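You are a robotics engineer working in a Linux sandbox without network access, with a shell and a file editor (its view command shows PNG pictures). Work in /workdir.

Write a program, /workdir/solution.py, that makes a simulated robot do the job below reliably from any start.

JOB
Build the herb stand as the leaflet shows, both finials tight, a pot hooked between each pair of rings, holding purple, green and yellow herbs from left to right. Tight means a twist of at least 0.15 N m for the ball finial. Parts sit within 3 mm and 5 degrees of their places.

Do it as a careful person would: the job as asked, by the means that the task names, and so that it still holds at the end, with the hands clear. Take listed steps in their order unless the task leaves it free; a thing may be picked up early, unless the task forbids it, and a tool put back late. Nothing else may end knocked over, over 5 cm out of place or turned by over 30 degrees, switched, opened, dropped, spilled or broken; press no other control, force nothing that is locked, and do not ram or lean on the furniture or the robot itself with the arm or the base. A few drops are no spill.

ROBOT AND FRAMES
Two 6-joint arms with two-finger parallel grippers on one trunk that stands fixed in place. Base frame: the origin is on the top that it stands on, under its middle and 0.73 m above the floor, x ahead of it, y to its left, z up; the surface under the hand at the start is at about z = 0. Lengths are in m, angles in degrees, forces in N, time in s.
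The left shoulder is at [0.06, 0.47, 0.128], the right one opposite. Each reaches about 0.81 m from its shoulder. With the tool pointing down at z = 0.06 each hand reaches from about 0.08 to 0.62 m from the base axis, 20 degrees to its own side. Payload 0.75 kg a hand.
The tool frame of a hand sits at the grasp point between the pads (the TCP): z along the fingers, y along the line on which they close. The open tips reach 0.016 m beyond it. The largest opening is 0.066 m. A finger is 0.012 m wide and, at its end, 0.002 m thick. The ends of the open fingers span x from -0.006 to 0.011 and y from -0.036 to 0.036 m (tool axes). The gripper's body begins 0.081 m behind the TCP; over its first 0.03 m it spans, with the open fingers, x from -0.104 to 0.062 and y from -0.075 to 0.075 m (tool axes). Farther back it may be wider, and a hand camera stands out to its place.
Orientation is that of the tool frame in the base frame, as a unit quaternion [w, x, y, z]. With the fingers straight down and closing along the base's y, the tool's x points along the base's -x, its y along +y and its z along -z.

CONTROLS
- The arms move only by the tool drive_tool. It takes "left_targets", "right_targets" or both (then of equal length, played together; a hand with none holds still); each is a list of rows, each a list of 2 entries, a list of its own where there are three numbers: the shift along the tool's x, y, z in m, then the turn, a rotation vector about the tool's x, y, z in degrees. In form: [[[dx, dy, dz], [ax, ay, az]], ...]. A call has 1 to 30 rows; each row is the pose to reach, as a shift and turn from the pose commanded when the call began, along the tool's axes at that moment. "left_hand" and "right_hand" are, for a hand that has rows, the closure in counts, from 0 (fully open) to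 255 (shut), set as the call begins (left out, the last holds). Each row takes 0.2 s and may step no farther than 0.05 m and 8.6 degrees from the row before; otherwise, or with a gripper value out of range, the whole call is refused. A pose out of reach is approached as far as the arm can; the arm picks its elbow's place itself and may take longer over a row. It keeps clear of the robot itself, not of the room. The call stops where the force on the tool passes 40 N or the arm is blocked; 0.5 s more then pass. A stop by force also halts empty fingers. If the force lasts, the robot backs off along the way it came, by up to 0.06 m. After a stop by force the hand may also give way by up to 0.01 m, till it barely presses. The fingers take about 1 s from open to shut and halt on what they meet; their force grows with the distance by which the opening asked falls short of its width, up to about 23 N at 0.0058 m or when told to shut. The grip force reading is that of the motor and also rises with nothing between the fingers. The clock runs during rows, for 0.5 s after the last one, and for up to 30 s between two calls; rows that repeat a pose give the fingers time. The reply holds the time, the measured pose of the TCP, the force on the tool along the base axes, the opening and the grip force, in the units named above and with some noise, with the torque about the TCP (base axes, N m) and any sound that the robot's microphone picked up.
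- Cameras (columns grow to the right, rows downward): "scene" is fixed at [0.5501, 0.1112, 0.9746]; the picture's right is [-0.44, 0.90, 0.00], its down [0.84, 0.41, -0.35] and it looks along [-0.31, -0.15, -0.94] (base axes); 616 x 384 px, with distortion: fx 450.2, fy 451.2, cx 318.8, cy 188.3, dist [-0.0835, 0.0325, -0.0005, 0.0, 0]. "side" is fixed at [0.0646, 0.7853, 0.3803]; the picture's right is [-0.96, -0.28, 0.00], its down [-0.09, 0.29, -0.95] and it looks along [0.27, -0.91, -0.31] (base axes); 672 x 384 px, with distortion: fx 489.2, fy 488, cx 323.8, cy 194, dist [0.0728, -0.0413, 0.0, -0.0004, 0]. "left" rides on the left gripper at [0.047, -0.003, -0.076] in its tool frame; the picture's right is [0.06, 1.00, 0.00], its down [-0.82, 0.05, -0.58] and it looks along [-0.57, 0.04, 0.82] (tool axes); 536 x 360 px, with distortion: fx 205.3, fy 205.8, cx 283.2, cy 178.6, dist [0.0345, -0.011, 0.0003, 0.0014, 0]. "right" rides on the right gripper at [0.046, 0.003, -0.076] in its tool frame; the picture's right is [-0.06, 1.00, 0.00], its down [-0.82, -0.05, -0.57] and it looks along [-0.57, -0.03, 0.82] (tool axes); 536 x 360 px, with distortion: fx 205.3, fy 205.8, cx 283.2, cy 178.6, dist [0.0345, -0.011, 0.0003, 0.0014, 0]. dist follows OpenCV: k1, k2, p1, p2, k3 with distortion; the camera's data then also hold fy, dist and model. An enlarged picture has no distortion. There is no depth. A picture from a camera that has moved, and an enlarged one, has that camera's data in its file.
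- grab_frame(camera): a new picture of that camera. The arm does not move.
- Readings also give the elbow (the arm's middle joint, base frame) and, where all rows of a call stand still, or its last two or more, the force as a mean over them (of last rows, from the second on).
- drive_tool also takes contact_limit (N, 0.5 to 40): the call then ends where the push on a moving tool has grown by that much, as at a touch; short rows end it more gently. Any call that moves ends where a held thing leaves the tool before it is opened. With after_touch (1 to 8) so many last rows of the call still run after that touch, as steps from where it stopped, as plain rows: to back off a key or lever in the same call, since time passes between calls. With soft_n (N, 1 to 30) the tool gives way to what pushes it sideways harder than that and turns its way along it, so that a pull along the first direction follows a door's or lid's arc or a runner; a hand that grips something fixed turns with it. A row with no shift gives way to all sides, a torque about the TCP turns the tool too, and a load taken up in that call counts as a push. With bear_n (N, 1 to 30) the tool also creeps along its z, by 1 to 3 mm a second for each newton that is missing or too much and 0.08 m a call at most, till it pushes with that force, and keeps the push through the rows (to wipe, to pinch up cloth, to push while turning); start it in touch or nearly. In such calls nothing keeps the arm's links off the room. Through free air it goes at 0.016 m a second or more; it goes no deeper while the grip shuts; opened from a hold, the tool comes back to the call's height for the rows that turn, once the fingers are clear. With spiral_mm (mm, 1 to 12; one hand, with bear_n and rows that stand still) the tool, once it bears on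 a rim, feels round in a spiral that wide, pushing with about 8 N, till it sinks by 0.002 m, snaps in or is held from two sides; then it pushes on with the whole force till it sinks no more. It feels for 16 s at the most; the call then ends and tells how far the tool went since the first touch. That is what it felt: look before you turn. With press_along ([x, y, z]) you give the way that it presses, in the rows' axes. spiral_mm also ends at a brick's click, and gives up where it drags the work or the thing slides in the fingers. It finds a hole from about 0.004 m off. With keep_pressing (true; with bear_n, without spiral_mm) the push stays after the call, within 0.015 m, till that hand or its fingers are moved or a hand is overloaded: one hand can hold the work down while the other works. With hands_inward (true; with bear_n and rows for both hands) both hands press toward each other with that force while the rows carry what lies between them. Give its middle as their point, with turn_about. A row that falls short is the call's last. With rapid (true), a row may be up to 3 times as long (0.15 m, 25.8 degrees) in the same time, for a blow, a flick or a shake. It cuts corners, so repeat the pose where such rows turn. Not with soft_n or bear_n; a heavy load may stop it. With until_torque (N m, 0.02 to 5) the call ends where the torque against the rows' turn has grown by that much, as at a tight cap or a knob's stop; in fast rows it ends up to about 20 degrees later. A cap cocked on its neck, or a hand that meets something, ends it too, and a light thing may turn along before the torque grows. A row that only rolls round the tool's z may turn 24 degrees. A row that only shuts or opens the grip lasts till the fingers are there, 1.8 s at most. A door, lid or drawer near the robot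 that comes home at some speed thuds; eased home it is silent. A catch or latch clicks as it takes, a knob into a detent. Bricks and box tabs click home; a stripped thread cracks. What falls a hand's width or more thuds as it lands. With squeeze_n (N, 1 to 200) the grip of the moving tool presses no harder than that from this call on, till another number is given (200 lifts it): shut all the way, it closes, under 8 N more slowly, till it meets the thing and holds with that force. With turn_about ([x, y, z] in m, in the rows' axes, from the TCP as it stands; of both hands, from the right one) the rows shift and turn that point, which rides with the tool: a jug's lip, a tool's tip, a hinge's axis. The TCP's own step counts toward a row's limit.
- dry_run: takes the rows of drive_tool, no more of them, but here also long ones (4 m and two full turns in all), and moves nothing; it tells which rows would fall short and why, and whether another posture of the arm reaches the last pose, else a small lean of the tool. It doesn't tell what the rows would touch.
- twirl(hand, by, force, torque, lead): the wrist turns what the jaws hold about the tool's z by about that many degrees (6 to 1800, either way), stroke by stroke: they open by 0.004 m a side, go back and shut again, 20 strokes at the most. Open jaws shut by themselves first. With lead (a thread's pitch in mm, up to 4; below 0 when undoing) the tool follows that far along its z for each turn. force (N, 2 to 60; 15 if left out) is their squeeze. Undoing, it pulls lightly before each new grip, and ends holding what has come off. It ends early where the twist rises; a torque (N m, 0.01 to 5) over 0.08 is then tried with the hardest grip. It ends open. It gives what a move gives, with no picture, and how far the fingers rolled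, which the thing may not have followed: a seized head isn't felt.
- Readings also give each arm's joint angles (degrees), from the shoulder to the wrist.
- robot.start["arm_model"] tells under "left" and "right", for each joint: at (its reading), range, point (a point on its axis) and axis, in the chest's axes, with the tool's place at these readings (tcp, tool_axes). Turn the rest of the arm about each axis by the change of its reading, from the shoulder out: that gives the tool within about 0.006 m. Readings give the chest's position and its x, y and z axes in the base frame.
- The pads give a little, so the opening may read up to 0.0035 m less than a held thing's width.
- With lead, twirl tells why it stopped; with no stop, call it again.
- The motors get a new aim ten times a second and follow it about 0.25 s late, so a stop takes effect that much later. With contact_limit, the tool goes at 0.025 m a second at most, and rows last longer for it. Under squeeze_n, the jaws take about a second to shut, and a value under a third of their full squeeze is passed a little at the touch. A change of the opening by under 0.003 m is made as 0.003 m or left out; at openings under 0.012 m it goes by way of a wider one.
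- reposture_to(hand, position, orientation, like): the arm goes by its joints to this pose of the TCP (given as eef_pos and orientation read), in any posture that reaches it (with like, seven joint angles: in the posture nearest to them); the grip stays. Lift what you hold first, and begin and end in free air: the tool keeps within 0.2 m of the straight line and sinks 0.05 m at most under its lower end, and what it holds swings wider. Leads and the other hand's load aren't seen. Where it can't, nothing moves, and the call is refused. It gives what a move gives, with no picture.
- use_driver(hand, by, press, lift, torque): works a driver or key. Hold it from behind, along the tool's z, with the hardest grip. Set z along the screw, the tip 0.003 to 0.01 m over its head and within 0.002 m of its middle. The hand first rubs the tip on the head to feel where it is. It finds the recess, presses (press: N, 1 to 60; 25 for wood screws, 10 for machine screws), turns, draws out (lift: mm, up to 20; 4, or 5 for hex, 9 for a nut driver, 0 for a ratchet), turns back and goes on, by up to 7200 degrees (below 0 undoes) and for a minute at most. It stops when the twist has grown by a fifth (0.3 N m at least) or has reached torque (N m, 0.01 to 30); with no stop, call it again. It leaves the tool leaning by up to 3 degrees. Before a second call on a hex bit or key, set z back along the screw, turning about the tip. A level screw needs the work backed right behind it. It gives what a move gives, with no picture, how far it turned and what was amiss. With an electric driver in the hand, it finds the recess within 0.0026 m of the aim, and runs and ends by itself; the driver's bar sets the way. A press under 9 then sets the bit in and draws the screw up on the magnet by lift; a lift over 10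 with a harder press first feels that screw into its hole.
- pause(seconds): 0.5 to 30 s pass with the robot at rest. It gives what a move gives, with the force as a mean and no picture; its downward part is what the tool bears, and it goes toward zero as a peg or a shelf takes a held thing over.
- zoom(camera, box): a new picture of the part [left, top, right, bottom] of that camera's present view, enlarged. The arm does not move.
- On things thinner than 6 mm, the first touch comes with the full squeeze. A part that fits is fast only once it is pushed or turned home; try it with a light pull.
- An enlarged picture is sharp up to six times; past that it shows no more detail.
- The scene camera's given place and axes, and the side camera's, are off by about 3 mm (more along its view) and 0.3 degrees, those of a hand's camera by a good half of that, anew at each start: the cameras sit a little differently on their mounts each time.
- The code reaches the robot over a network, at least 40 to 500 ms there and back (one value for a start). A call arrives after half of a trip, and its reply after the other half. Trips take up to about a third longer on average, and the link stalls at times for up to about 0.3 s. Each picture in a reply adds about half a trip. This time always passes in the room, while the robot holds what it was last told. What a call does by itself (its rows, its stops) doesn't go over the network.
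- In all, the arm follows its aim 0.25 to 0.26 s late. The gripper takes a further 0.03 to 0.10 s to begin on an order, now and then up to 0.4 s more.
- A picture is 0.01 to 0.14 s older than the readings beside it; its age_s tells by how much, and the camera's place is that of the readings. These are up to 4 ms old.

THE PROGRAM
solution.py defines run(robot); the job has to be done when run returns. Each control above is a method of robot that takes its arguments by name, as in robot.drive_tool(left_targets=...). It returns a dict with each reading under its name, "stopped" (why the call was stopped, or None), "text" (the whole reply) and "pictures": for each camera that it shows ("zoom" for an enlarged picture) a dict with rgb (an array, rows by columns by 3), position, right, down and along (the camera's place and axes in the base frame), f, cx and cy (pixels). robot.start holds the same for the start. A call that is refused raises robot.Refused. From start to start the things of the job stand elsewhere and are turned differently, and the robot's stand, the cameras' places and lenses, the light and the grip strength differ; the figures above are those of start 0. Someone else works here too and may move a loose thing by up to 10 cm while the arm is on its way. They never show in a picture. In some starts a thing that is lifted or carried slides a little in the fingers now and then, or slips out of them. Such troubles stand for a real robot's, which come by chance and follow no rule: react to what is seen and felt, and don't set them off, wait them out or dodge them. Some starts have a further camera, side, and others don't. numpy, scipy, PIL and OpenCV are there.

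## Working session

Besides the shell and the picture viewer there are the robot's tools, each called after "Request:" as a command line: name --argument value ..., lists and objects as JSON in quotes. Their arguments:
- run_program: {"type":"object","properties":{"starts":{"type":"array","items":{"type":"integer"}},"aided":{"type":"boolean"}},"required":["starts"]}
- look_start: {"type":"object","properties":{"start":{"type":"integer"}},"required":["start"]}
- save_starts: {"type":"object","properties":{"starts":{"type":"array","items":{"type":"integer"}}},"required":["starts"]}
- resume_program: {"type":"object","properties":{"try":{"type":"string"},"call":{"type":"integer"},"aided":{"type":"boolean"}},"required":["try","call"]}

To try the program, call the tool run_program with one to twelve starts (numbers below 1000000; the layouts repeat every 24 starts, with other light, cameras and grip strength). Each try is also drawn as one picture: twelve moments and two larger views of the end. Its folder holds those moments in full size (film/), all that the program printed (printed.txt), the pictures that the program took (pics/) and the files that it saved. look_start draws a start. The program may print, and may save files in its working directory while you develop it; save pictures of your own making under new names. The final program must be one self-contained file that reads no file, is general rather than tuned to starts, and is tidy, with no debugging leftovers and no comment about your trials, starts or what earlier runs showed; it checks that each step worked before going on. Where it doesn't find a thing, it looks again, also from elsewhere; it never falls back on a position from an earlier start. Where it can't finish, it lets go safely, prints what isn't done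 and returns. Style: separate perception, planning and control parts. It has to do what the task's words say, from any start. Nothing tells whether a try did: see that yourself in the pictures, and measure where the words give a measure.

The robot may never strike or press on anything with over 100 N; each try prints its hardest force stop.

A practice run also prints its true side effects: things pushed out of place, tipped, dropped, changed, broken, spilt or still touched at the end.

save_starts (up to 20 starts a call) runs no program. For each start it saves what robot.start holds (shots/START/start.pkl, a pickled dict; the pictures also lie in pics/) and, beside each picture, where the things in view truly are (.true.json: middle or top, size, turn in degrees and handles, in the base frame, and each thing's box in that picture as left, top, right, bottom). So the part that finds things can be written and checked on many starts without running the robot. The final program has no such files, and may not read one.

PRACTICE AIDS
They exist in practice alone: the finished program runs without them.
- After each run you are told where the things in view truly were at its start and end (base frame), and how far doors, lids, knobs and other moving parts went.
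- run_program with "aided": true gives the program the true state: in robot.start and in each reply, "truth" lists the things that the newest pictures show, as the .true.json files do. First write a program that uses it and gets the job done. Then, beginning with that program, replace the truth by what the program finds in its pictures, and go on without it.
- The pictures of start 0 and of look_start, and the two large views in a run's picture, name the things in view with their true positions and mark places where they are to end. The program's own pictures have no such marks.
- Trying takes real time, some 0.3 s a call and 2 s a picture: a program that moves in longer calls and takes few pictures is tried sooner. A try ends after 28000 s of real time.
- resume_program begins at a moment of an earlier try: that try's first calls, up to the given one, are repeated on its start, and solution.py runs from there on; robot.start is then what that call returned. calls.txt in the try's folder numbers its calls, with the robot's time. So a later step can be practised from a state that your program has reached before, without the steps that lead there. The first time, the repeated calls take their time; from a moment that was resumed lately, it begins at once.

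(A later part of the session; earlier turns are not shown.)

```bash
cd /workdir; cat src/e_fit.py
```

```text
# ======================================================================================
# Perception: pictures, and fitting the outlines of known shapes to them
# ======================================================================================

TONE_COLOURS = np.array([[32, 30, 30], [140, 82, 55], [185, 182, 180], [200, 165, 112], [140, 138, 140], [175, 125, 45],
                         [190, 190, 192], [110, 110, 112], [70, 52, 40], [70, 75, 50], [190, 187, 185],
                         [150, 140, 135], [0, 0, 0]], float)
EDGE_NOISE = 0.7
ROUGHNESS = np.where(np.arange(UNKNOWN + 1) == LEAF, 1.6, 0.1) * MM


def contrast_tables():
    """For each tone against each other: the step in log colour, its direction, and whether it may go either way."""
    step = np.log(TONE_COLOURS[None] + 14) - np.log(TONE_COLOURS[:, None] + 14)
    size, way, either = np.linalg.norm(step, axis=2), unit(step), np.zeros(step.shape[:2], bool)
    for bright, other in itertools.product((STEEL, RIM), (WHITE, STEEL, HOLLOW, PAPER, PALE)):
        if (bright, other) != (RIM, HOLLOW):
            for pair in ((bright, other), (other, bright)):
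                either[pair], size[pair], way[pair] = True, 0.6, unit([1, 1, 1])
    size[UNKNOWN] = size[:, UNKNOWN] = size[[BROWN, WHITE, PINE, BRASS], PALE] = size[STEEL, STEEL] = 0
    size[PAPER, [PALE, WHITE]] = 0
    size[np.ix_([BLACK, CLAY, LEAF], [BLACK, CLAY, LEAF])] = 0
    return size, way, either


CONTRAST, CONTRAST_WAY, EITHER_WAY = contrast_tables()


class View:
    """A picture together with the node of the camera that took it."""

    def __init__(self, picture, camera):
        self.rgb = np.asarray(picture["rgb"], np.float32)
        self.camera = camera
        self.f = np.array([picture["f"], picture.get("fy", picture["f"])], float)
        self.centre = np.array([picture["cx"], picture["cy"]], float)
        self.dist = np.array(picture.get("dist", np.zeros(5)), float)
        self.size = np.array(self.rgb.shape[1::-1], float)
        self.smooth = cv2.GaussianBlur(self.rgb, (0, 0), 0.6)

    def project(self, points):
        """Pixels of points in the world, and their depths."""
        p = apply(inverse(self.camera.world), points)
        depth = p[..., 2]
        xy = np.clip(p[..., :2] / np.maximum(depth, 1e-4)[..., None], -1.9, 1.9)
        x, y = xy[..., 0], xy[..., 1]
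        k1, k2, p1, p2, k3 = self.dist
        r2 = np.minimum(x * x + y * y, 3.2)
        gain = 1 + r2 * (k1 + r2 * (k2 + r2 * k3))
        bent = np.stack([x * gain + 2 * p1 * x * y + p2 * (r2 + 2 * x * x),
                         y * gain + p1 * (r2 + 2 * y * y) + 2 * p2 * x * y], -1)
        return bent * self.f + self.centre, depth

    def inside(self, pixels, margin=0.0):
        return np.all((pixels >= margin) & (pixels <= self.size - 1 - margin), axis=-1)

    def ray(self, pixel):
        """The direction in the world in which a pixel looks."""
        k = np.array([[self.f[0], 0, self.centre[0]], [0, self.f[1], self.centre[1]], [0, 0, 1]])
        xy = cv2.undistortPoints(np.array(pixel, float).reshape(-1, 1, 2), k, self.dist)[:, 0]
        rays = unit(np.c_[xy, np.ones(len(xy))]) @ self.camera.world[:3, :3].T
        return rays.reshape(np.shape(pixel)[:-1] + (3,))

    def sample(self, pixels, image=None):
        grid = np.asarray(pixels, np.float32)
        flat = grid.reshape(-1, 2)
        flat = np.concatenate([flat, np.zeros((-len(flat) % 512, 2), np.float32)]).reshape(-1, 512, 2)
        image = self.smooth if image is None else image
        got = cv2.remap(image, flat, None, cv2.INTER_LINEAR, borderMode=cv2.BORDER_REPLICATE)
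        return got.reshape((-1,) + image.shape[2:])[:grid.size // 2].reshape(grid.shape[:-1] + image.shape[2:])


class Outline:
    """Points on the outlines that a view should show, with the contrast expected at each."""

    def __init__(self, view, bodies, watched, spacing=4.0, most=260):
        self.view = view
        eye = view.camera.world[:3, 3]
        found = [self._silhouette(body, eye, spacing, most) for body in watched]
        self.bodies = list(watched)
        self.owner = np.concatenate([np.full(len(f[0]), k) for k, f in enumerate(found)])
        self.points, self.outward, self.tone = (np.concatenate(a) for a in zip(*found))
        world, outward = self._world()
        reach = np.linalg.norm(world - eye, axis=1)
        step = outward * (reach * 1.5 / view.f[0])[:, None]
        n = len(world)
        rays = unit(np.concatenate([world - 0.25 * step, world + step, world + 2.2 * step]) - eye)
        depth, tone = cast(eye, rays, bodies)
        beyond = tone[n:2 * n]
        keep = (depth[:n] > reach - 0.006) & (tone[:n] == self.tone) & (depth[n:2 * n] > reach - 0.004)
        keep &= (beyond == tone[2 * n:]) & (CONTRAST[self.tone, beyond] > 0)
        self.beyond, self.slop = beyond, np.hypot(1, ROUGHNESS[self.tone] * view.f[0] / reach / EDGE_NOISE)
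        self._select(keep)

    def _select(self, keep):
        for name in ("owner", "points", "outward", "tone", "beyond", "slop"):
            setattr(self, name, getattr(self, name)[keep])

    def _silhouette(self, body, eye, spacing, most):
        shape, world = body.shape, body.world
        o = apply(inverse(world), eye)
        front = shape.planes[:, :3] @ o + shape.planes[:, 3] > 0
        edges = np.flatnonzero((front[shape.edge_faces[:, 0]] != front[shape.edge_faces[:, 1]]) & shape.edge_shown)
        a, b = shape.edge_ends[edges, 0], shape.edge_ends[edges, 1]
        near = np.maximum(np.minimum(np.linalg.norm(a - o, axis=1), np.linalg.norm(b - o, axis=1)), 0.05)
        near = np.minimum(near, np.maximum(np.linalg.norm((a + b) / 2 - o, axis=1), 0.05))
        count = np.linalg.norm(np.cross(b - a, unit((a + b) / 2 - o)), axis=1) / near * self.view.f[0] / spacing
        total = np.concatenate([[0], np.cumsum(np.minimum(count, 600))])
        marks = np.arange(0.5, total[-1])
        k = np.searchsorted(total, marks) - 1
        share = (marks - total[k]) / (total[k + 1] - total[k])
        points = a[k] + (b - a)[k] * share[:, None]
        pixels, depth = self.view.project(apply(world, points))
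        seen = np.flatnonzero((depth > 0.02) & self.view.inside(pixels, 3))
        seen = seen[np.linspace(0, len(seen) - 1, min(len(seen), most * shape.richness)).astype(int)]
        k, points = k[seen], points[seen]
        solid = shape.edge_solid[edges[k]]
        outward = unit(np.cross(a[k] - o, b[k] - o))
        outward *= np.sign(np.sum(outward * (points - shape.centres[solid]), 1))[:, None]
        return points, outward, shape.tones[solid]

    def _world(self):
        points, outward = np.zeros_like(self.points), np.zeros_like(self.points)
        for k, body in enumerate(self.bodies):
            mine, world = self.owner == k, body.world
            points[mine] = apply(world, self.points[mine])
            outward[mine] = self.outward[mine] @ world[:3, :3].T
        return points, outward

    def linearise(self, free):
        """Pixels, normals, and how each point moves along its normal with each free node's twist."""
        world, outward = self._world()
        pixels, depth = self.view.project(world)
        eps = 1e-5
        flow = np.stack([(self.view.project(world + eps * axis)[0] - pixels) / eps for axis in np.eye(3)], -1)
        along = np.cross(outward, world - self.view.camera.world[:3, 3])
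        tangent = unit(np.einsum("nij,nj->ni", flow, along))
        normal = np.c_[tangent[:, 1], -tangent[:, 0]]
        normal *= np.sign(np.einsum("ni,nij,nj->n", normal, flow, outward))[:, None]
        gain = np.einsum("ni,nij->nj", normal, flow)
        jacobian = np.zeros((len(world), 6 * len(free)))
        carriers = self.view.camera.chain()
        for k, node in enumerate(free):
            moves = np.array([float(node in b.chain()) for b in self.bodies]) - float(node in carriers)
            t = node.world
            block = np.c_[gain @ t[:3, :3], np.cross(world - t[:3, 3], gain) @ t[:3, :3]]
            jacobian[:, 6 * k:6 * k + 6] = block * moves[self.owner][:, None]
        return pixels, normal, jacobian

    def profiles(self, pixels, normal, reach):
        """Along each normal, in half pixels: the slope of the colour, and how like an outline it is."""
        offsets = np.arange(-2 * reach - 2, 2 * reach + 3) * 0.5
        spots = pixels[:, None] + normal[:, None] * offsets[None, :, None]
        side = np.c_[normal[:, 1], -normal[:, 0]][:, None] * 0.8
        colour = (self.view.sample(spots + side) + self.view.sample(spots - side)) / 2
        way = CONTRAST_WAY[self.tone, self.beyond]
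        slope = np.einsum("nkc,nc->nk", colour[:, 3:-1] - colour[:, 1:-3], way)
        logs = np.log(colour + 14)
        jump = np.einsum("nkc,nc->nk", logs[:, 4:] - logs[:, :-4], way)
        either = EITHER_WAY[self.tone, self.beyond]
        slope[either], jump[either] = np.abs(slope[either]), np.abs(jump[either])
        like = np.clip(jump / (0.36 * CONTRAST[self.tone, self.beyond])[:, None], 0, 1.0)
        return slope, like * self.view.inside(spots[:, 2:-2], 1)


class Fit:
    """Adjusts the free nodes until the watched shapes' outlines lie on the edges in the views."""

    def __init__(self, views, bodies, free, watched=None):
        self.views, self.bodies, self.free = views, bodies, free
        self.watched = [b for b in (bodies if watched is None else watched) if b.shape.edge_shown.any()]
        self.start = [n.local.copy() for n in free]
        self.prior = np.zeros((6 * len(free),) * 2)
        for k, node in enumerate(free):
            self.prior[6 * k:6 * k + 6, 6 * k:6 * k + 6] = node.cov + 1e-14 * np.eye(6)
        self.cov = self.prior
        self.matched, self.expected = {}, {}

    def _offset(self):
        return np.concatenate([twist_to(s, n.local) for s, n in zip(self.start, self.free)])

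    def _move(self, step):
        for k, node in enumerate(self.free):
            node.local = nudge(node.local, step[6 * k:6 * k + 6])

    def _outlines(self, spacing):
        outlines = [Outline(v, self.bodies, self.watched, spacing) for v in self.views]
        return [o for o in outlines if len(o.points)]

    def search(self, width=1.0, reach=36, draws=1500):
        """A coarse random search within the prior, for a start that is many pixels off."""
        rng = np.random.default_rng(0)
        jacobians, likes = [], []
        for outline in self._outlines(7.0):
            pixels, normal, jacobian = outline.linearise(self.free)
            jacobians.append(jacobian)
            likes.append(outline.profiles(pixels, normal, reach)[1])
        if not jacobians:
            return self
        jacobian, like = np.concatenate(jacobians).astype(np.float32), np.concatenate(likes).astype(np.float32)
        rows = np.arange(len(like))[None] * like.shape[1]
        offset, precision = self._offset(), np.linalg.inv(self.prior)
        mean, cov = np.zeros(len(offset)), self.prior * width ** 2
        for _ in range(7):
            blur = np.clip(0.3 * math.sqrt(np.median(np.sum(jacobian @ cov * jacobian, 1))), 0.7, 6)
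            wide = cv2.dilate(like, np.ones((1, 2 * int(blur) + 1), np.uint8))
            wide = cv2.GaussianBlur(wide, (int(12 * blur) | 1, 1), 2 * blur)
            steps = mean + rng.standard_normal((draws, len(mean))) @ np.linalg.cholesky(cov + 1e-14 * np.eye(len(mean))).T
            steps[0] = mean
            index = np.clip(2 * (steps.astype(np.float32) @ jacobian.T + reach) + 0.5, 0, like.shape[1] - 1).astype(int)
            total = steps + offset
            score = wide.ravel()[rows + index].sum(1) - 0.7 * np.sum(total @ precision * total, 1)
            elite = steps[np.argsort(-score)[:draws // 30]]
            mean, cov = elite.mean(0), 1.5 * np.cov(elite.T) + 0.02 * cov
        self._move(mean)
        return self

    def refine(self, reaches=(6, 4, 3, 2)):
        precision = np.linalg.inv(self.prior)
        for round_, reach in enumerate(reaches):
            if round_ != len(reaches) - 1 or round_ == 0:
                outlines = self._outlines(4.0)
            if not outlines:
                return self
            parts = [self._measure(o, reach) for o in outlines]
            jacobian, miss, trust = (np.concatenate(a) for a in zip(*parts))
            offset = self._offset()
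            step = np.zeros(len(offset))
            for limit in np.geomspace(reach + 1, max(0.45 * reach, 1.2), 5):
                left = miss - jacobian @ step
                weight = trust * np.clip(1 - (left / limit) ** 2, 0, 1) ** 2 / EDGE_NOISE ** 2
                information = jacobian.T @ (jacobian * weight[:, None]) + precision
                step = np.linalg.solve(information, jacobian.T @ (weight * miss) - precision @ offset)
            self._move(step)
        self.cov = np.linalg.inv(information)
        self.left, self.trust, self.outlines = miss - jacobian @ step, trust, outlines
        good = (trust > 0.25) & (np.abs(self.left) < 1.2)
        owner = np.concatenate([o.owner for o in outlines])
        self.expected = {b: int(np.sum(owner == k)) for k, b in enumerate(self.watched)}
        self.matched = {b: int(np.sum(good[owner == k])) for k, b in enumerate(self.watched)}
        return self

    def _measure(self, outline, reach):
        pixels, normal, jacobian = outline.linearise(self.free)
        slope, like = outline.profiles(pixels, normal, reach + 1)
        offsets = np.arange(-2 * reach - 2, 2 * reach + 3) * 0.5
        peak = np.zeros(slope.shape, bool)
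        peak[:, 1:-1] = (slope[:, 1:-1] >= slope[:, :-2]) & (slope[:, 1:-1] > slope[:, 2:])
        merit = peak * like * np.sqrt(np.maximum(slope, 0)) * np.exp(-0.5 * (offsets / (reach + 1)) ** 2)
        k = np.clip(merit.argmax(1), 1, len(offsets) - 2)
        n = np.arange(len(k))
        before, at, after = slope[n, k - 1], slope[n, k], slope[n, k + 1]
        fine = np.clip(0.5 * (before - after) / np.minimum(before - 2 * at + after, -1e-6), -1, 1)
        return jacobian / outline.slop[:, None], (offsets[k] + 0.5 * fine) / outline.slop, like[n, k] * (merit[n, k] > 0)

    def share(self, bodies=None):
        """The part of the expected outline that was found."""
        bodies = self.watched if bodies is None else bodies
        expected = sum(self.expected.get(b, 0) for b in bodies)
        return sum(self.matched.get(b, 0) for b in bodies) / max(expected, 1)

    def merit(self, body):
        """Outline points found, less a part of those that were missed."""
        return 1.7 * self.matched.get(body, 0) - 0.7 * self.expected.get(body, 0)

    def cov_of(self, node):
        k = 6 * self.free.index(node)
        return self.cov[k:k + 6, k:k + 6]

    def undo(self):
        for node, start in zip(self.free, self.start):
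            node.local = start.copy()
```

```bash
cd /workdir; cat src/f_eyes.py
```

```text
def hue_maps(view, bodies):
    """How well each pixel goes with each hue, leaving out what known things cover."""
    columns, rows = view.size.astype(int)
    grid = np.stack(np.meshgrid(np.arange(1, columns, 3), np.arange(1, rows, 3)), -1)
    tone = cast(view.camera.world[:3, 3], view.ray(grid).reshape(-1, 3), bodies)[1].reshape(grid.shape[:2])
    coarse = view.sample(grid)
    paper = coarse[tone == WHITE] if np.sum(tone == WHITE) > 60 else coarse.reshape(-1, 3)
    paper = paper[paper.min(1) >= np.percentile(paper.min(1), 50 if np.sum(tone == WHITE) > 60 else 90)]
    colour = (view.smooth + 4) / (np.median(paper, 0) + 4).astype(np.float32)
    r, g, b = np.moveaxis(np.log(colour), -1, 0)
    light = colour.max(-1)

    def above(value, low, high):
        return np.clip((value - low) / (high - low), 0, 1)

    maps = {"purple": above(b - g, 0.15, 0.35), "yellow": above(g - b, 0.6, 0.8) * above(g - r, -0.3, -0.2) * above(light, 0.4, 0.6),
            "green": above(g - r, 0.0, 0.15) * above(g - b, 0.15, 0.35), "dark": above(light, 0.6, 0.42),
            "brown": above(r - g, 0.15, 0.25) * above(light, 0.25, 0.35) * above(light, 1.0, 0.85), "brass": above(r - b, 0.5, 0.8),
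            "grey": above(np.abs(r - b), 0.3, 0.2) * above(light, 0.85, 0.55) * above(light, 0.1, 0.2)}
    maps["leaf"] = np.maximum.reduce([maps["purple"], maps["yellow"], maps["green"]])
    maps["leaf"] = np.maximum(cv2.dilate(maps["leaf"], np.ones((2, 2), np.uint8)), 0.4 * maps["dark"])
    bare = np.isin(tone, (WHITE, PINE, BROWN)).astype(np.uint8)
    bare = cv2.resize(bare, None, fx=3, fy=3, interpolation=cv2.INTER_NEAREST)
    bare = np.pad(bare, ((0, 2), (0, 2)), "edge")[:rows, :columns]
    return {hue: (image * bare).astype(np.float32) for hue, image in maps.items()}


def stencil(view, kind, placed):
    """Masks of a kind's hues and of a halo round them, and where its middle lies in them."""
    pixels, depth = view.project(apply(placed, np.vstack([kind.shape.points, kind.shape.middle])))
    halo = max(2, int(round(0.005 * view.f[0] / depth[-1])))
    corner = np.round(pixels[-1] - pixels.min(0)).astype(int) + halo + 1
    pixels = pixels - pixels[-1] + corner
    label = np.zeros(np.ceil(pixels.max(0)[::-1]).astype(int) + halo + 2, np.uint8)
    first = np.cumsum([0] + [len(s.points) for s in kind.shape.solids])
    for k in np.argsort([-depth[a:b].mean() for a, b in zip(first, first[1:])]):
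        hull = cv2.convexHull(np.round(pixels[first[k]:first[k + 1]] * 8).astype(np.int32))
        cv2.fillConvexPoly(label, hull, int(kind.shape.tones[k]) + 1, shift=3)
    masks = {hue: np.isin(label, [t + 1 for t, h in kind.hues.items() if h == hue]) for hue in set(kind.hues.values())}
    inner = np.logical_or.reduce(list(masks.values()))
    ring = (cv2.dilate(inner.astype(np.uint8), np.ones((2 * halo + 1,) * 2, np.uint8)) > 0) & ~inner
    return masks, ring, corner


def sweep(view, kind, maps, floor, near, radius):
    """Poses, best first, at which a kind's silhouette covers its hues and is ringed by others."""
    eye, found = view.camera.world[:3, 3], []
    tile, pad = int(min(view.f[0] * 0.16, view.size[0] / 2)), int(view.size.max())
    hues = sorted(set(kind.hues.values()))
    maps = {hue: np.pad(maps[hue], (pad, pad + tile)) for hue in hues}
    any_hue = np.maximum.reduce(list(maps.values()))

    def land(pixel, rest):
        ray, height = view.ray(pixel), apply(rest, kind.shape.middle)[2]
        spot = eye + ray * (height - eye[2]) / min(ray[2], -1e-3)
        return eye + ray * (height + floor(spot, kind) - eye[2]) / min(ray[2], -1e-3)

    def put(rest, yaw, spot):
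        turned = pose(rotation=turn(Z, yaw)) @ rest
        return shifted(turned, spot - apply(turned, kind.shape.middle))

    for left, top in itertools.product(range(0, int(view.size[0]), tile), range(0, int(view.size[1]), tile)):
        if any_hue[pad + top:pad + top + tile, pad + left:pad + left + tile].sum() < 8:
            continue
        for rest, headings in zip(kind.rests, kind.headings):
            spot = land((left + tile / 2, top + tile / 2), rest)
            away = np.linalg.norm(spot - eye)
            if np.linalg.norm((spot - near)[:2]) > radius + 0.15 * away or spot[2] > eye[2] - 0.2 * away or away < 0.1:
                continue
            for yaw in headings:
                masks, ring, corner = stencil(view, kind, put(rest, yaw, spot))
                if max(ring.shape) > pad:
                    continue
                x, y = pad + left - corner[0], pad + top - corner[1]
                window = np.s_[y:y + tile + ring.shape[0] - 1, x:x + tile + ring.shape[1] - 1]
                total = sum(mask.sum() for mask in masks.values())
                score = sum(cv2.matchTemplate(maps[hue][window], np.float32(mask / total), cv2.TM_CCORR) for hue, mask in masks.items())
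                score = score - 0.8 * cv2.matchTemplate(any_hue[window], np.float32(ring / ring.sum()), cv2.TM_CCORR)
                for _ in range(2):
                    _, best, _, at = cv2.minMaxLoc(score)
                    cv2.circle(score, at, min(ring.shape) // 2, 0, -1)
                    if best > 0.2:
                        found.append((best, rest, yaw, (left + at[0], top + at[1])))
    kept = []
    for best, rest, yaw, pixel in sorted(found, key=lambda f: -f[0])[:400]:
        spot = land(pixel, rest)
        on_table = np.all(spot[:2] > TABLE.low[:2]) and np.all(spot[:2] < TABLE.high[:2])
        rivals = [k for k in kept if np.linalg.norm((k[2] - spot)[:2]) < 0.03]
        if on_table and np.linalg.norm((spot - near)[:2]) < radius and len(rivals) < 4:
            if not any(k[3] is rest and abs(wrap(k[4] - yaw)) < 25 for k in rivals):
                kept.append((best, put(rest, yaw, spot), spot, rest, yaw))
    return [k[:2] for k in kept]


def recognise(views, kind, guesses, bodies):
    """Fits a kind from each guessed pose; gives the best part and how well it fits, from 0 to 1."""
    best, best_merit, best_share = None, -np.inf, 0.0
    for guess in guesses:
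        part = Part(kind, guess)
        part.doubt_on_floor(4, 3 if kind in RAILS else 12, rocking=2)
        fit = Fit(views, bodies + [part], [part], [part]).search(draws=600).refine((5, 3, 2))
        if fit.expected.get(part, 0) >= 15 and fit.merit(part) > best_merit:
            best, best_merit, best_share = part, fit.merit(part), fit.share()
    if kind is POTS and best is not None and len(guesses) < 6:
        return recognise(views, kind, [best.local @ pose(rotation=turn(Z, a)) for a in range(0, 360, 20)], bodies)
    return best, best_share


def bloom(view, part, bodies):
    """The shares of purple and of yellow in a herb's foliage."""
    maps = hue_maps(view, bodies)
    pixels = view.project(apply(part.world, lathe([(8, 90), (14, 80), (14, 70), (4, 96)]) * MM))[0]
    return {hue: float(view.sample(pixels, maps[hue]).mean()) for hue in ("purple", "yellow")}


class Eyes:
    """Takes pictures and keeps the world's model in step with them."""

    SURE = 0.6

    def __init__(self, robot, world):
        self.robot, self.world, self.whole = robot, world, {}
        for name, picture in robot.start["pictures"].items():
            camera = world.limbs[name].camera if name in HANDS else Node(camera_pose(picture), spread(3.5, 0.35))
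            self.whole[name] = View(picture, camera)

    def shoot(self, camera, around=None):
        """A new view from a camera, enlarged round some points if they are given."""
        whole = self.whole[camera]
        if around is None:
            picture = self.robot.grab_frame(camera=camera)["pictures"][camera]
        else:
            pixels = np.clip(whole.project(around)[0], 0, whole.size)
            size = whole.size * np.clip(np.max((np.ptp(pixels, axis=0) + 14) / whole.size), 1 / 6, 0.9)
            corner = np.clip((pixels.min(0) + pixels.max(0) - size) / 2, 0, whole.size - size)
            picture = self.robot.zoom(camera=camera, box=np.round(np.r_[corner, corner + size]).astype(int).tolist())["pictures"]["zoom"]
        if camera in HANDS:
            self.world.limbs[camera].note_camera(camera_pose(picture))
        return View(picture, whole.camera)

    def find_mounts(self):
        """Finds where each hand's camera really sits, from the fingers in its first picture."""
        for hand, limb in self.world.limbs.items():
            fit = Fit([self.whole[hand]], list(limb.fingers.values()), [limb.camera]).search().refine()
            if fit.share() < 0.5:
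                fit.undo()

    def find_board(self, camera):
        """Looks for the foot on its board, and makes the board the anchor."""
        world, view = self.world, self.shoot(camera)
        bodies = world.bodies()
        mover = world.limbs[camera].hand if camera in HANDS else view.camera
        best, best_share = None, self.SURE
        for _, guess in sweep(view, FOOT_KIND, hue_maps(view, bodies), world.floor, X * 0.3, 0.3)[:4]:
            board = Node(pose(guess[:3, 3] * [1, 1, 0], turn(Z, wrap(heading(guess[:3, 0]), 180))), spread((9, 9, 0), (0, 0, 3)), shape=BOARD)
            foot = Node(np.eye(4), spread((2, 2, 0), (0, 0, 0.5)), board, FOOT)
            fit = Fit([view], bodies + [board, foot], [board, mover], [board, foot]).search().search(0.3).refine()
            if fit.share() > best_share:
                best, best_share = (board, foot, mover.local), fit.share()
            mover.local = fit.start[1]
        if best:
            world.board, world.foot = best[:2]
            if camera not in HANDS:
                mover.local, mover.cov = best[2], spread(1.0, 0.08)
        return best is not None

    def find_leaflet(self, views):
        world, best, best_merit = self.world, None, 20
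        for x, y in itertools.product((0.24, 0.28), np.arange(-0.15, 0.16, 0.05)):
            leaflet = Node(world.board.world @ pose((x, y, 0)), spread((15, 25, 0), (0, 0.5, 3)), shape=LEAFLET)
            fit = Fit(views, world.bodies() + [leaflet], [leaflet], [leaflet]).search(draws=600).refine((5, 3, 2))
            if fit.merit(leaflet) > best_merit:
                best, best_merit = leaflet, fit.merit(leaflet)
        world.leaflet = best
        return best is not None

    def orient(self, views, mover):
        """Moves a hand or a fixed camera till the board and the foot lie right in its views."""
        world = self.world
        marks, start, rng = [world.board, world.foot], mover.local, np.random.default_rng(0)
        best, best_matched, best_share = start, 0, 0.0
        for attempt in range(10):
            mover.local = start
            fit = Fit(views, world.bodies(), [mover], marks)
            mover.local = nudge(start, rng.multivariate_normal(np.zeros(6), mover.cov) * min(attempt, 1.5))
            fit.search(1.0 if attempt < 3 else 2.0).refine((6, 4, 3))
            if sum(fit.matched.values()) > best_matched:
                best, best_matched, best_share = mover.local, sum(fit.matched.values()), fit.share()
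            if best_share > 0.72 or sum(fit.expected.values()) < 30:
                break
        found = best_share > 0.45 and best_matched >= 25
        mover.local = best if found else start
        return found

    def look(self, hands, focus=(), close_up=None):
        """Looks with the hands' cameras; corrects the hands and the parts in focus. Gives those that were seen."""
        world = self.world
        views = {hand: [self.shoot(hand)] for hand in hands}
        if close_up is not None:
            for hand in hands:
                views[hand].append(self.shoot(hand, close_up))
        every = [view for pair in views.values() for view in pair]
        before = {node: node.local for node in [world.limbs[hand].hand for hand in hands] + list(focus)}
        limbs = [world.limbs[hand] for hand in hands if self.orient(views[hand][:1], world.limbs[hand].hand)]
        seen = [part for part in focus if self.follow(every, part)]
        free = [limb.hand for limb in limbs] + seen
        if free:
            world.foot.cov = spread((0.2, 0.2, 0), (0, 0, 0.03))
            fit = Fit(every, world.bodies(), free + [world.foot], [world.board, world.foot] + seen)
            fit.start[:len(free)] = [before[node] for node in free]
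            fit.refine((4, 3, 2))
            for limb in limbs:
                limb.learn(limb.hand.local, fit.cov_of(limb.hand))
            for part in seen:
                part.cov = fit.cov_of(part)
        self.latest = every
        return seen

    def follow(self, views, part):
        """Fits a part near where it is thought to be; leaves it as it was if it isn't there."""
        start = part.local
        for width in (1.0, 2.5):
            fit = Fit(views, self.world.bodies(), [part], [part]).search(width).refine((6, 4, 3))
            if fit.share() > self.SURE and fit.matched[part] >= 12:
                return True
            part.local = start
        return False

    def spot(self, camera, view, kind, count, near, radius):
        """Finds up to so many more parts of a kind in a view, each checked in an enlarged picture."""
        world, found, tried = self.world, [], []
        guesses = [guess for _, guess in sweep(view, kind, hue_maps(view, world.bodies()), world.floor, near, radius)]
        while guesses and len(found) < count and len(tried) < count + 5:
            middle = apply(guesses[0], kind.shape.middle)
            tried.append(middle)
            here = [np.linalg.norm((apply(g, kind.shape.middle) - middle)[:2]) < 0.025 for g in guesses]
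            rivals, guesses = list(itertools.compress(guesses, here))[:2], [g for g, h in zip(guesses, here) if not h]
            points = apply(rivals[0], kind.shape.points)
            close = self.shoot(camera, np.concatenate([points, middle + np.kron([[1], [-1]], np.eye(3)) * 0.05]))
            if kind not in RAILS:
                rivals += [g for _, g in sweep(close, kind, hue_maps(close, world.bodies()), world.floor, middle, 0.035)[:3]]
            part, share = recognise([close], kind, rivals, world.bodies())
            if share > self.SURE:
                part.bloom = bloom(close, part, world.bodies()) if kind is HERBS else None
                world.parts.append(part)
                found.append(part)
                guesses = [g for g in guesses if clearance(apply(g, kind.shape.middle)[None], 0.0, [part]) > 0.012]
        return found
```

```bash
cd /workdir; cat src/g_plan.py src/h_ctrl.py
```

```text
# ======================================================================================
# Planning: room to move, grasps, and ways
# ======================================================================================

BLADE_SKIN = Shape([Solid(BLADE, BLACK)]).skin(7 * MM)
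FINGER_SKIN = np.concatenate([BLADE_SKIN, Shape([hidden(KNUCKLE)]).skin(16 * MM)])
PALM_SKIN = PALM.skin(28 * MM)
ROOMY = 0.03


def box_distance(points, low, high):
    return np.linalg.norm(np.maximum(np.maximum(low - points, points - high), 0), axis=-1)


def clearance(points, radii, bodies, most=ROOMY):
    """For each set of balls, the least distance to any of the bodies, up to a limit."""
    flat, radius = points.reshape(-1, 3), np.broadcast_to(radii, points.shape[:-1]).ravel()
    gap = np.full(len(flat), most)
    for body in bodies:
        world, reach = body.world, most + radius.max()
        corners = apply(world, body.shape.points)
        low, high = corners.min(0) - reach, corners.max(0) + reach
        near = np.flatnonzero(flat[:, 2] < high[2])
        near = near[np.all((flat[near] > low) & (flat[near] < high), 1)]
        local = apply(inverse(world), flat[near])
        for solid in body.shape.solids if len(near) else ():
            rough = box_distance(local, solid.low, solid.high)
            close = rough - radius[near] < gap[near]
            depth = (local[close] @ solid.planes[:, :3].T + solid.planes[:, 3]).max(1)
            which = near[close]
            gap[which] = np.minimum(gap[which], np.where(depth > 0, np.maximum(depth, rough[close]), depth) - radius[which])
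    return gap.reshape(points.shape[:-1]).min(-1)


def arm_balls(limb, q, gap, load=None):
    """Balls that cover the arm for each set of joint readings; their radii hold the safety margins."""
    finger = FINGER_SKIN + Y * gap / 2
    points = np.concatenate([finger, finger * [1, -1, 1], PALM_SKIN] + ([] if load is None else [load]))
    radii = np.interp(points[:, 2], [-0.09, -0.04, 0.01], [0.012, 0.005, 0.001])
    radii[len(points) - (0 if load is None else len(load)):] = 0
    tool = limb.true_pose(q)
    points = points @ np.swapaxes(tool[:, :3, :3], 1, 2) + tool[:, None, :3, 3]
    elbow, wrist = limb.elbow_and_wrist(q)
    forearm = elbow[:, None] + np.linspace(0, 1, 6)[:, None] * (wrist - elbow)[:, None]
    return np.concatenate([points, forearm], 1), np.concatenate([radii, [0.078, 0.06, 0.055, 0.055, 0.055, 0.055]])


def line(a, b, step=0.01):
    """Poses on the straight way from one pose to another, the first left out."""
    distance, angle = apart(a, b)
    count, twist = max(1, math.ceil(distance / step), math.ceil(angle / 4)), twist_to(a, b)
    return np.array([nudge(a, twist * (k + 1) / count) for k in range(count)])


def standoff(kind, grasp):
    """How far the tool has to draw back from a grasp for its fingers to be well clear of the thing."""
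    points = apply(inverse(grasp.tool), kind.skin)
    return FINGER_TIP + 0.02 - points[np.abs(points[:, 0]) < 0.035, 2].min()


class Place:
    """A pose for a part, with the shifts from it by which the part comes in or goes out."""

    def __init__(self, at, way=(Z * 0.03,), upright_tool=False):
        self.at, self.way, self.upright_tool = at, list(way), upright_tool


class Planner:
    def __init__(self, world):
        self.world = world

    def obstacles(self, hand, but=(), other_arm=True):
        world = self.world
        others = world.limbs[OTHER[hand]].bodies if other_arm else []
        return world.things(list(but) + [world.limbs[hand].held]) + [world.walls] + others

    def room(self, hand, tools, gap, obstacles):
        """For each tool pose, the joints' slack in degrees and the clearance, which is below zero if out of reach."""
        limb = self.world.limbs[hand]
        q = limb.joints_for(tools)
        slack, clear = limb.kin.slack(q), np.full(len(q), -1.0)
        if np.any(slack > 0):
            clear[slack > 0] = clearance(*arm_balls(limb, q[slack > 0], gap), obstacles, 0.012)
        return slack, clear

    def rate(self, part, place, hands=HANDS, grasps=None):
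        """The merit of holding a part at a place, for each hand and grasp, with the best of its symmetric turns."""
        kind, rated = part.kind, {}
        for hand in hands:
            obstacles = self.obstacles(hand, [part], other_arm=False)
            for grasp in grasps or kind.grasps:
                tools = place.at @ kind.spins @ grasp.tool
                tilt = np.arccos(np.clip(-tools[:, 2, 2], -1, 1)) / DEG
                left = np.flatnonzero((tilt < (8 if place.upright_tool else 68)) & (np.abs(tools[:, 2, 1]) < 0.3))
                merit = -(tilt / 45) ** 2 - grasp.cost - (self.world.limbs[hand].joints_for(tools)[:, 5] / 240) ** 2
                slack, clear = np.full(len(tools), 15.0), np.full(len(tools), 0.012)
                back = standoff(kind, grasp)
                stations = [tools] + [tools @ pose(-Z * d) for d in (back, back / 2)] + [pose(shift) @ tools for shift in place.way]
                for station in stations:
                    if len(left):
                        s, c = self.room(hand, station[left], grasp.opening, obstacles)
                        slack[left], clear[left] = np.minimum(slack[left], s), np.minimum(clear[left], c)
                        left = left[(s > 2.5) & (c > 0)]
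                if len(left):
                    merit = merit + slack / 15 + clear / 0.012
                    best = left[np.argmax(merit[left])]
                    rated[hand, grasp] = (merit[best], kind.spins[best])
        return rated

    def free_spots(self, part):
        """Places where a part can be put down for a new grasp, those with the most room first."""
        world, kind, spots = self.world, part.kind, []
        others = [b for b in world.things([part]) if b is not world.table]
        for x, y in itertools.product((-0.145, -0.12, -0.1, -0.22, 0.11), np.arange(-0.3, 0.31, 0.05)):
            at = apply(world.board.world, (x, y, 0))
            floors = {world.floor(at + 0.04 * d, kind) for d in (X, -X, Y, -Y)}
            if len(floors) == 1:
                at[2] = floors.pop()
                low = clearance((at + Z * 0.012 + lathe([(24, 0)], sides=10) * MM)[None], 0.0, others, 0.004)[0]
                around = clearance((at + Z * 0.15)[None, None], 0.0, [b for b in others if b is not world.board], 0.3)[0]
                wide = clearance((at + Z * 0.04)[None, None], 0.0, [b for b in others if b is not world.board], 0.15)[0]
                if low > 0.0035 and wide > 0.055:
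                    spots.append((wide + 0.5 * around - 0.15 * abs(y), at))
        kept = []
        for _, at in sorted(spots, key=lambda s: -s[0]):
            if all(np.linalg.norm(at - other) > 0.06 for other in kept):
                kept.append(at)
        return kept[:4]

    def relays(self, part, rest):
        kind = part.kind
        yaws = [0] if kind.round and rest[2, 2] > 0.9 else range(0, 360, 45)
        for at, yaw in itertools.product(self.free_spots(part), yaws):
            turned = pose(rotation=turn(Z, yaw)) @ rest
            yield Place(shifted(turned, at - apply(turned, kind.shape.middle) * [1, 1, 0]))

    def route(self, part, start, goal):
        """The first leg of the best way for a part: hand, grasp, and the place to bring it to.

        Where no one grasp serves at both ends, the part is put down on the way, twice at the most.
        """
        def link(a, b):
            return max(((a[key][0] + b[key][0], key) for key in a if key in b), key=lambda m: m[0], default=None)

        here, there = self.rate(part, start), self.rate(part, goal)
        direct = link(here, there)
        if direct or not here or not there:
            return (*direct[1], goal) if direct else None
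        upright = [(place, self.rate(part, place)) for place in self.relays(part, part.kind.rests[0])]
        upright = [(place, rated, link(rated, there)[0]) for place, rated in upright if link(rated, there)]
        legs = [(link(here, rated), rest, place) for place, rated, rest in upright if link(here, rated)]
        if not legs and start.at[2, 2] < 0.5:
            for place in self.relays(part, min(part.kind.rests, key=lambda r: abs(r[2, 2] - start.at[2, 2]))):
                rated = self.rate(part, place)
                onward = [link(rated, second)[0] for _, second, _ in upright if link(rated, second)]
                if onward and link(here, rated):
                    legs.append((link(here, rated), max(onward), place))
        if not legs:
            return None
        first, _, place = max(legs, key=lambda leg: leg[0][0] + leg[1])
        return (*first[1], place)

    def way_to(self, hand, goal, gap, but=()):
        """Joint readings that lead to a tool pose: up, across and down, as low as leaves room. None if there is no way."""
        limb = self.world.limbs[hand]
        obstacles, start = self.obstacles(hand, but), limb.hand.world
        load = None if limb.held is None else apply(limb.held.local, limb.held.kind.skin)
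        ends = []
        for end in (start, goal):
            rungs = limb.joints_for(np.array([shifted(end, Z * h) for h in np.arange(0, 0.3, 0.015)]))
            clear = clearance(*arm_balls(limb, rungs, gap, load), obstacles)
            good = (limb.kin.slack(rungs) > 0) & (clear > min(clear[0] - 0.002, 0.002))
            good[0] = True
            ends.append(rungs[:int(np.cumprod(good).sum())])
        if limb.kin.slack(ends[1][0]) < 0:
            return None
        best, best_clear = None, 0.002
        for height in np.arange(min(start[2, 3], goal[2, 3]), max(start[2, 3], goal[2, 3]) + 0.25, 0.03):
            up, down = (rungs[:max(1, round((height - end[2, 3]) / 0.015) + 1)] for rungs, end in zip(ends, (start, goal)))
            for via in ([], [np.r_[up[-1][0], -8, 75, 0, 100, up[-1][5]], np.r_[down[-1][0], -8, 75, 0, 100, down[-1][5]]]):
                corners = [up[-1], *via, down[-1]]
                across = np.concatenate([np.linspace(a, b, 2 + int(np.max(np.abs(b - a) / [1.5, 1.5, 1.5, 4, 4, 6])))
                                         for a, b in zip(corners, corners[1:])])
                clear = clearance(*arm_balls(limb, across, gap, load), obstacles).min() - 0.01 * len(via)
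                if clear > best_clear:
                    best, best_clear = [up, across, down[::-1]], clear
                if clear >= 0.02:
                    return best
        return best

# ======================================================================================
# Control: driving an arm
# ======================================================================================

class Trouble(Exception):
    """A step did not go as planned; it may be tried anew."""


class Slipped(Trouble):
    """The part has left the hand."""


class Arm:
    """Drives one arm to true poses, making up for the sag and the friction of its joints."""

    FRICTION = np.array([0.16, 0.55, 0.32, 0.2, 0.22, 0.2])

    def __init__(self, robot, world, planner, name):
        self.robot, self.world, self.planner, self.name = robot, world, planner, name
        self.limb = world.limbs[name]
        self.command, self.wanted = self.limb.read, self.limb.q
        self.sag, self.drag = np.zeros(6), np.zeros(6)
        self.reply = robot.start

    @property
    def pose(self):
        return self.limb.hand.world

    def take(self, reply):
        self.reply = reply
        for hand, limb in self.world.limbs.items():
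            if f"{hand}_eef_pos" in reply:
                limb.note(tool_pose(reply, hand), reply[f"{hand}_finger_gap"])

    def resume(self):
        """Takes up the command anew after the robot has changed it by itself."""
        self.wanted = self.limb.q
        self.command = self.limb.kin.forward(self.wanted + self.sag + self.FRICTION * self.drag)
        if "is now the measured one" in self.reply["text"]:
            self.command = self.limb.read

    def run(self, path, learn=1.0, **options):
        """Plays joint readings as rows. Unless it presses on something, the arm's sag is learnt at the end."""
        aims = []
        for q in path:
            self.drag = np.clip(self.drag + (q - self.wanted) / 0.1, -1, 1)
            self.wanted = q
            aims.append(self.limb.kin.forward(q + self.sag + self.FRICTION * self.drag))
        if apart(self.command, aims[0])[0] > 0.045 or apart(self.command, aims[0])[1] > 8:
            aims[:1] = line(self.command, aims[0], 0.03)
        while aims:
            twists = [twist_to(self.command, aim) for aim in aims[:30]]
            twists = list(itertools.takewhile(lambda t: np.linalg.norm(t[3:]) < 150 * DEG, twists))
            rows = [[t[:3].tolist(), (t[3:] / DEG).tolist()] for t in twists]
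            self.take(self.robot.drive_tool(**{f"{self.name}_targets": rows}, **options))
            self.command, aims = aims[len(rows) - 1], aims[len(rows):]
            if self.reply["stopped"]:
                self.resume()
                break
        if self.limb.held is not None and self.limb.gap < self.limb.held.grasp.width * 0.4 - 0.0005:
            raise Slipped(f"the {self.limb.held.name} has left the {self.name} hand")
        if self.reply["stopped"]:
            raise Trouble(f"the {self.name} arm was stopped: {self.reply['stopped']}")
        if learn:
            self.sag = self.sag + learn * (self.wanted - self.limb.q)
            self.wanted = self.wanted + learn * (self.limb.q - self.wanted)

    def paced(self, legs, speed=0.03):
        """Rows along legs of joint readings, which slow down at the end of each leg."""
        rows = []
        for leg in legs:
            tools = self.limb.kin.forward(leg)
            steps = [apart(a, b) for a, b in zip(tools, tools[1:])]
            marks = np.cumsum([0] + [max(distance / speed, angle / 6, 1e-6) for distance, angle in steps])
            if marks[-1] > 0.01:
                count = math.ceil(marks[-1])
                at = np.linspace(0, marks[-1], count + 1)[1:]
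                at = np.r_[at[:-1], marks[-1] - np.array([0.45, 0.15, 0]) * marks[-1] / count]
                rows += list(np.array([np.interp(at, marks, joint) for joint in leg.T]).T)
        return rows or [legs[-1][-1]]

    def closure(self, gap):
        return {} if gap is None else {f"{self.name}_hand": int(round(255 * (1 - min(gap / WIDEST, 1))))}

    def travel(self, goal, gap=None, but=()):
        """Goes to a pose by a way that is clear of all things."""
        way = self.planner.way_to(self.name, goal, max(gap or 0, self.limb.gap), but)
        if way is None:
            raise Trouble(f"the {self.name} arm has no clear way")
        self.run(self.paced(way), **self.closure(gap))

    def slide(self, goal, speed=0.015, learn=1.0, **options):
        """Goes straight to a pose."""
        q = self.limb.joints_for(line(self.limb.true_pose(self.wanted), goal, 0.005))
        if self.limb.kin.slack(q[-1]) < min(-1, self.limb.kin.slack(self.wanted)):
            raise Trouble(f"the {self.name} arm can't reach that far")
        self.run(self.paced([np.vstack([self.wanted, q])], speed), learn, **options)

    def miss(self, goal, points):
        """How far points that ride with the tool are from where they would be at the goal; height counts less."""
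        return np.linalg.norm((apply(self.pose, points) - apply(goal, points)) * [1, 1, 0.3], axis=1).max()

    def settle(self, goal, points, tolerance, back=Z):
        """Comes to a pose again and again from the same side, for friction's sake, till the points are in place."""
        for attempt in range(7):
            q = self.limb.joints_for(goal)
            away = self.limb.joints_for(shifted(goal, back * 0.004)) - q
            away = np.where(away < 0, -1, 1) * np.clip(np.abs(away), 0.25, 2)
            self.run([q + away * share for share in (1, 1, 0.6, 0.25, 0, 0)], 1.0 if attempt < 2 else 0.6)
            if self.miss(goal, points) < tolerance:
                break

    def grip(self, gap, **options):
        """Opens or shuts the fingers where the hand is."""
        self.run([self.wanted] * 5, 0, **self.closure(gap), **options)
```

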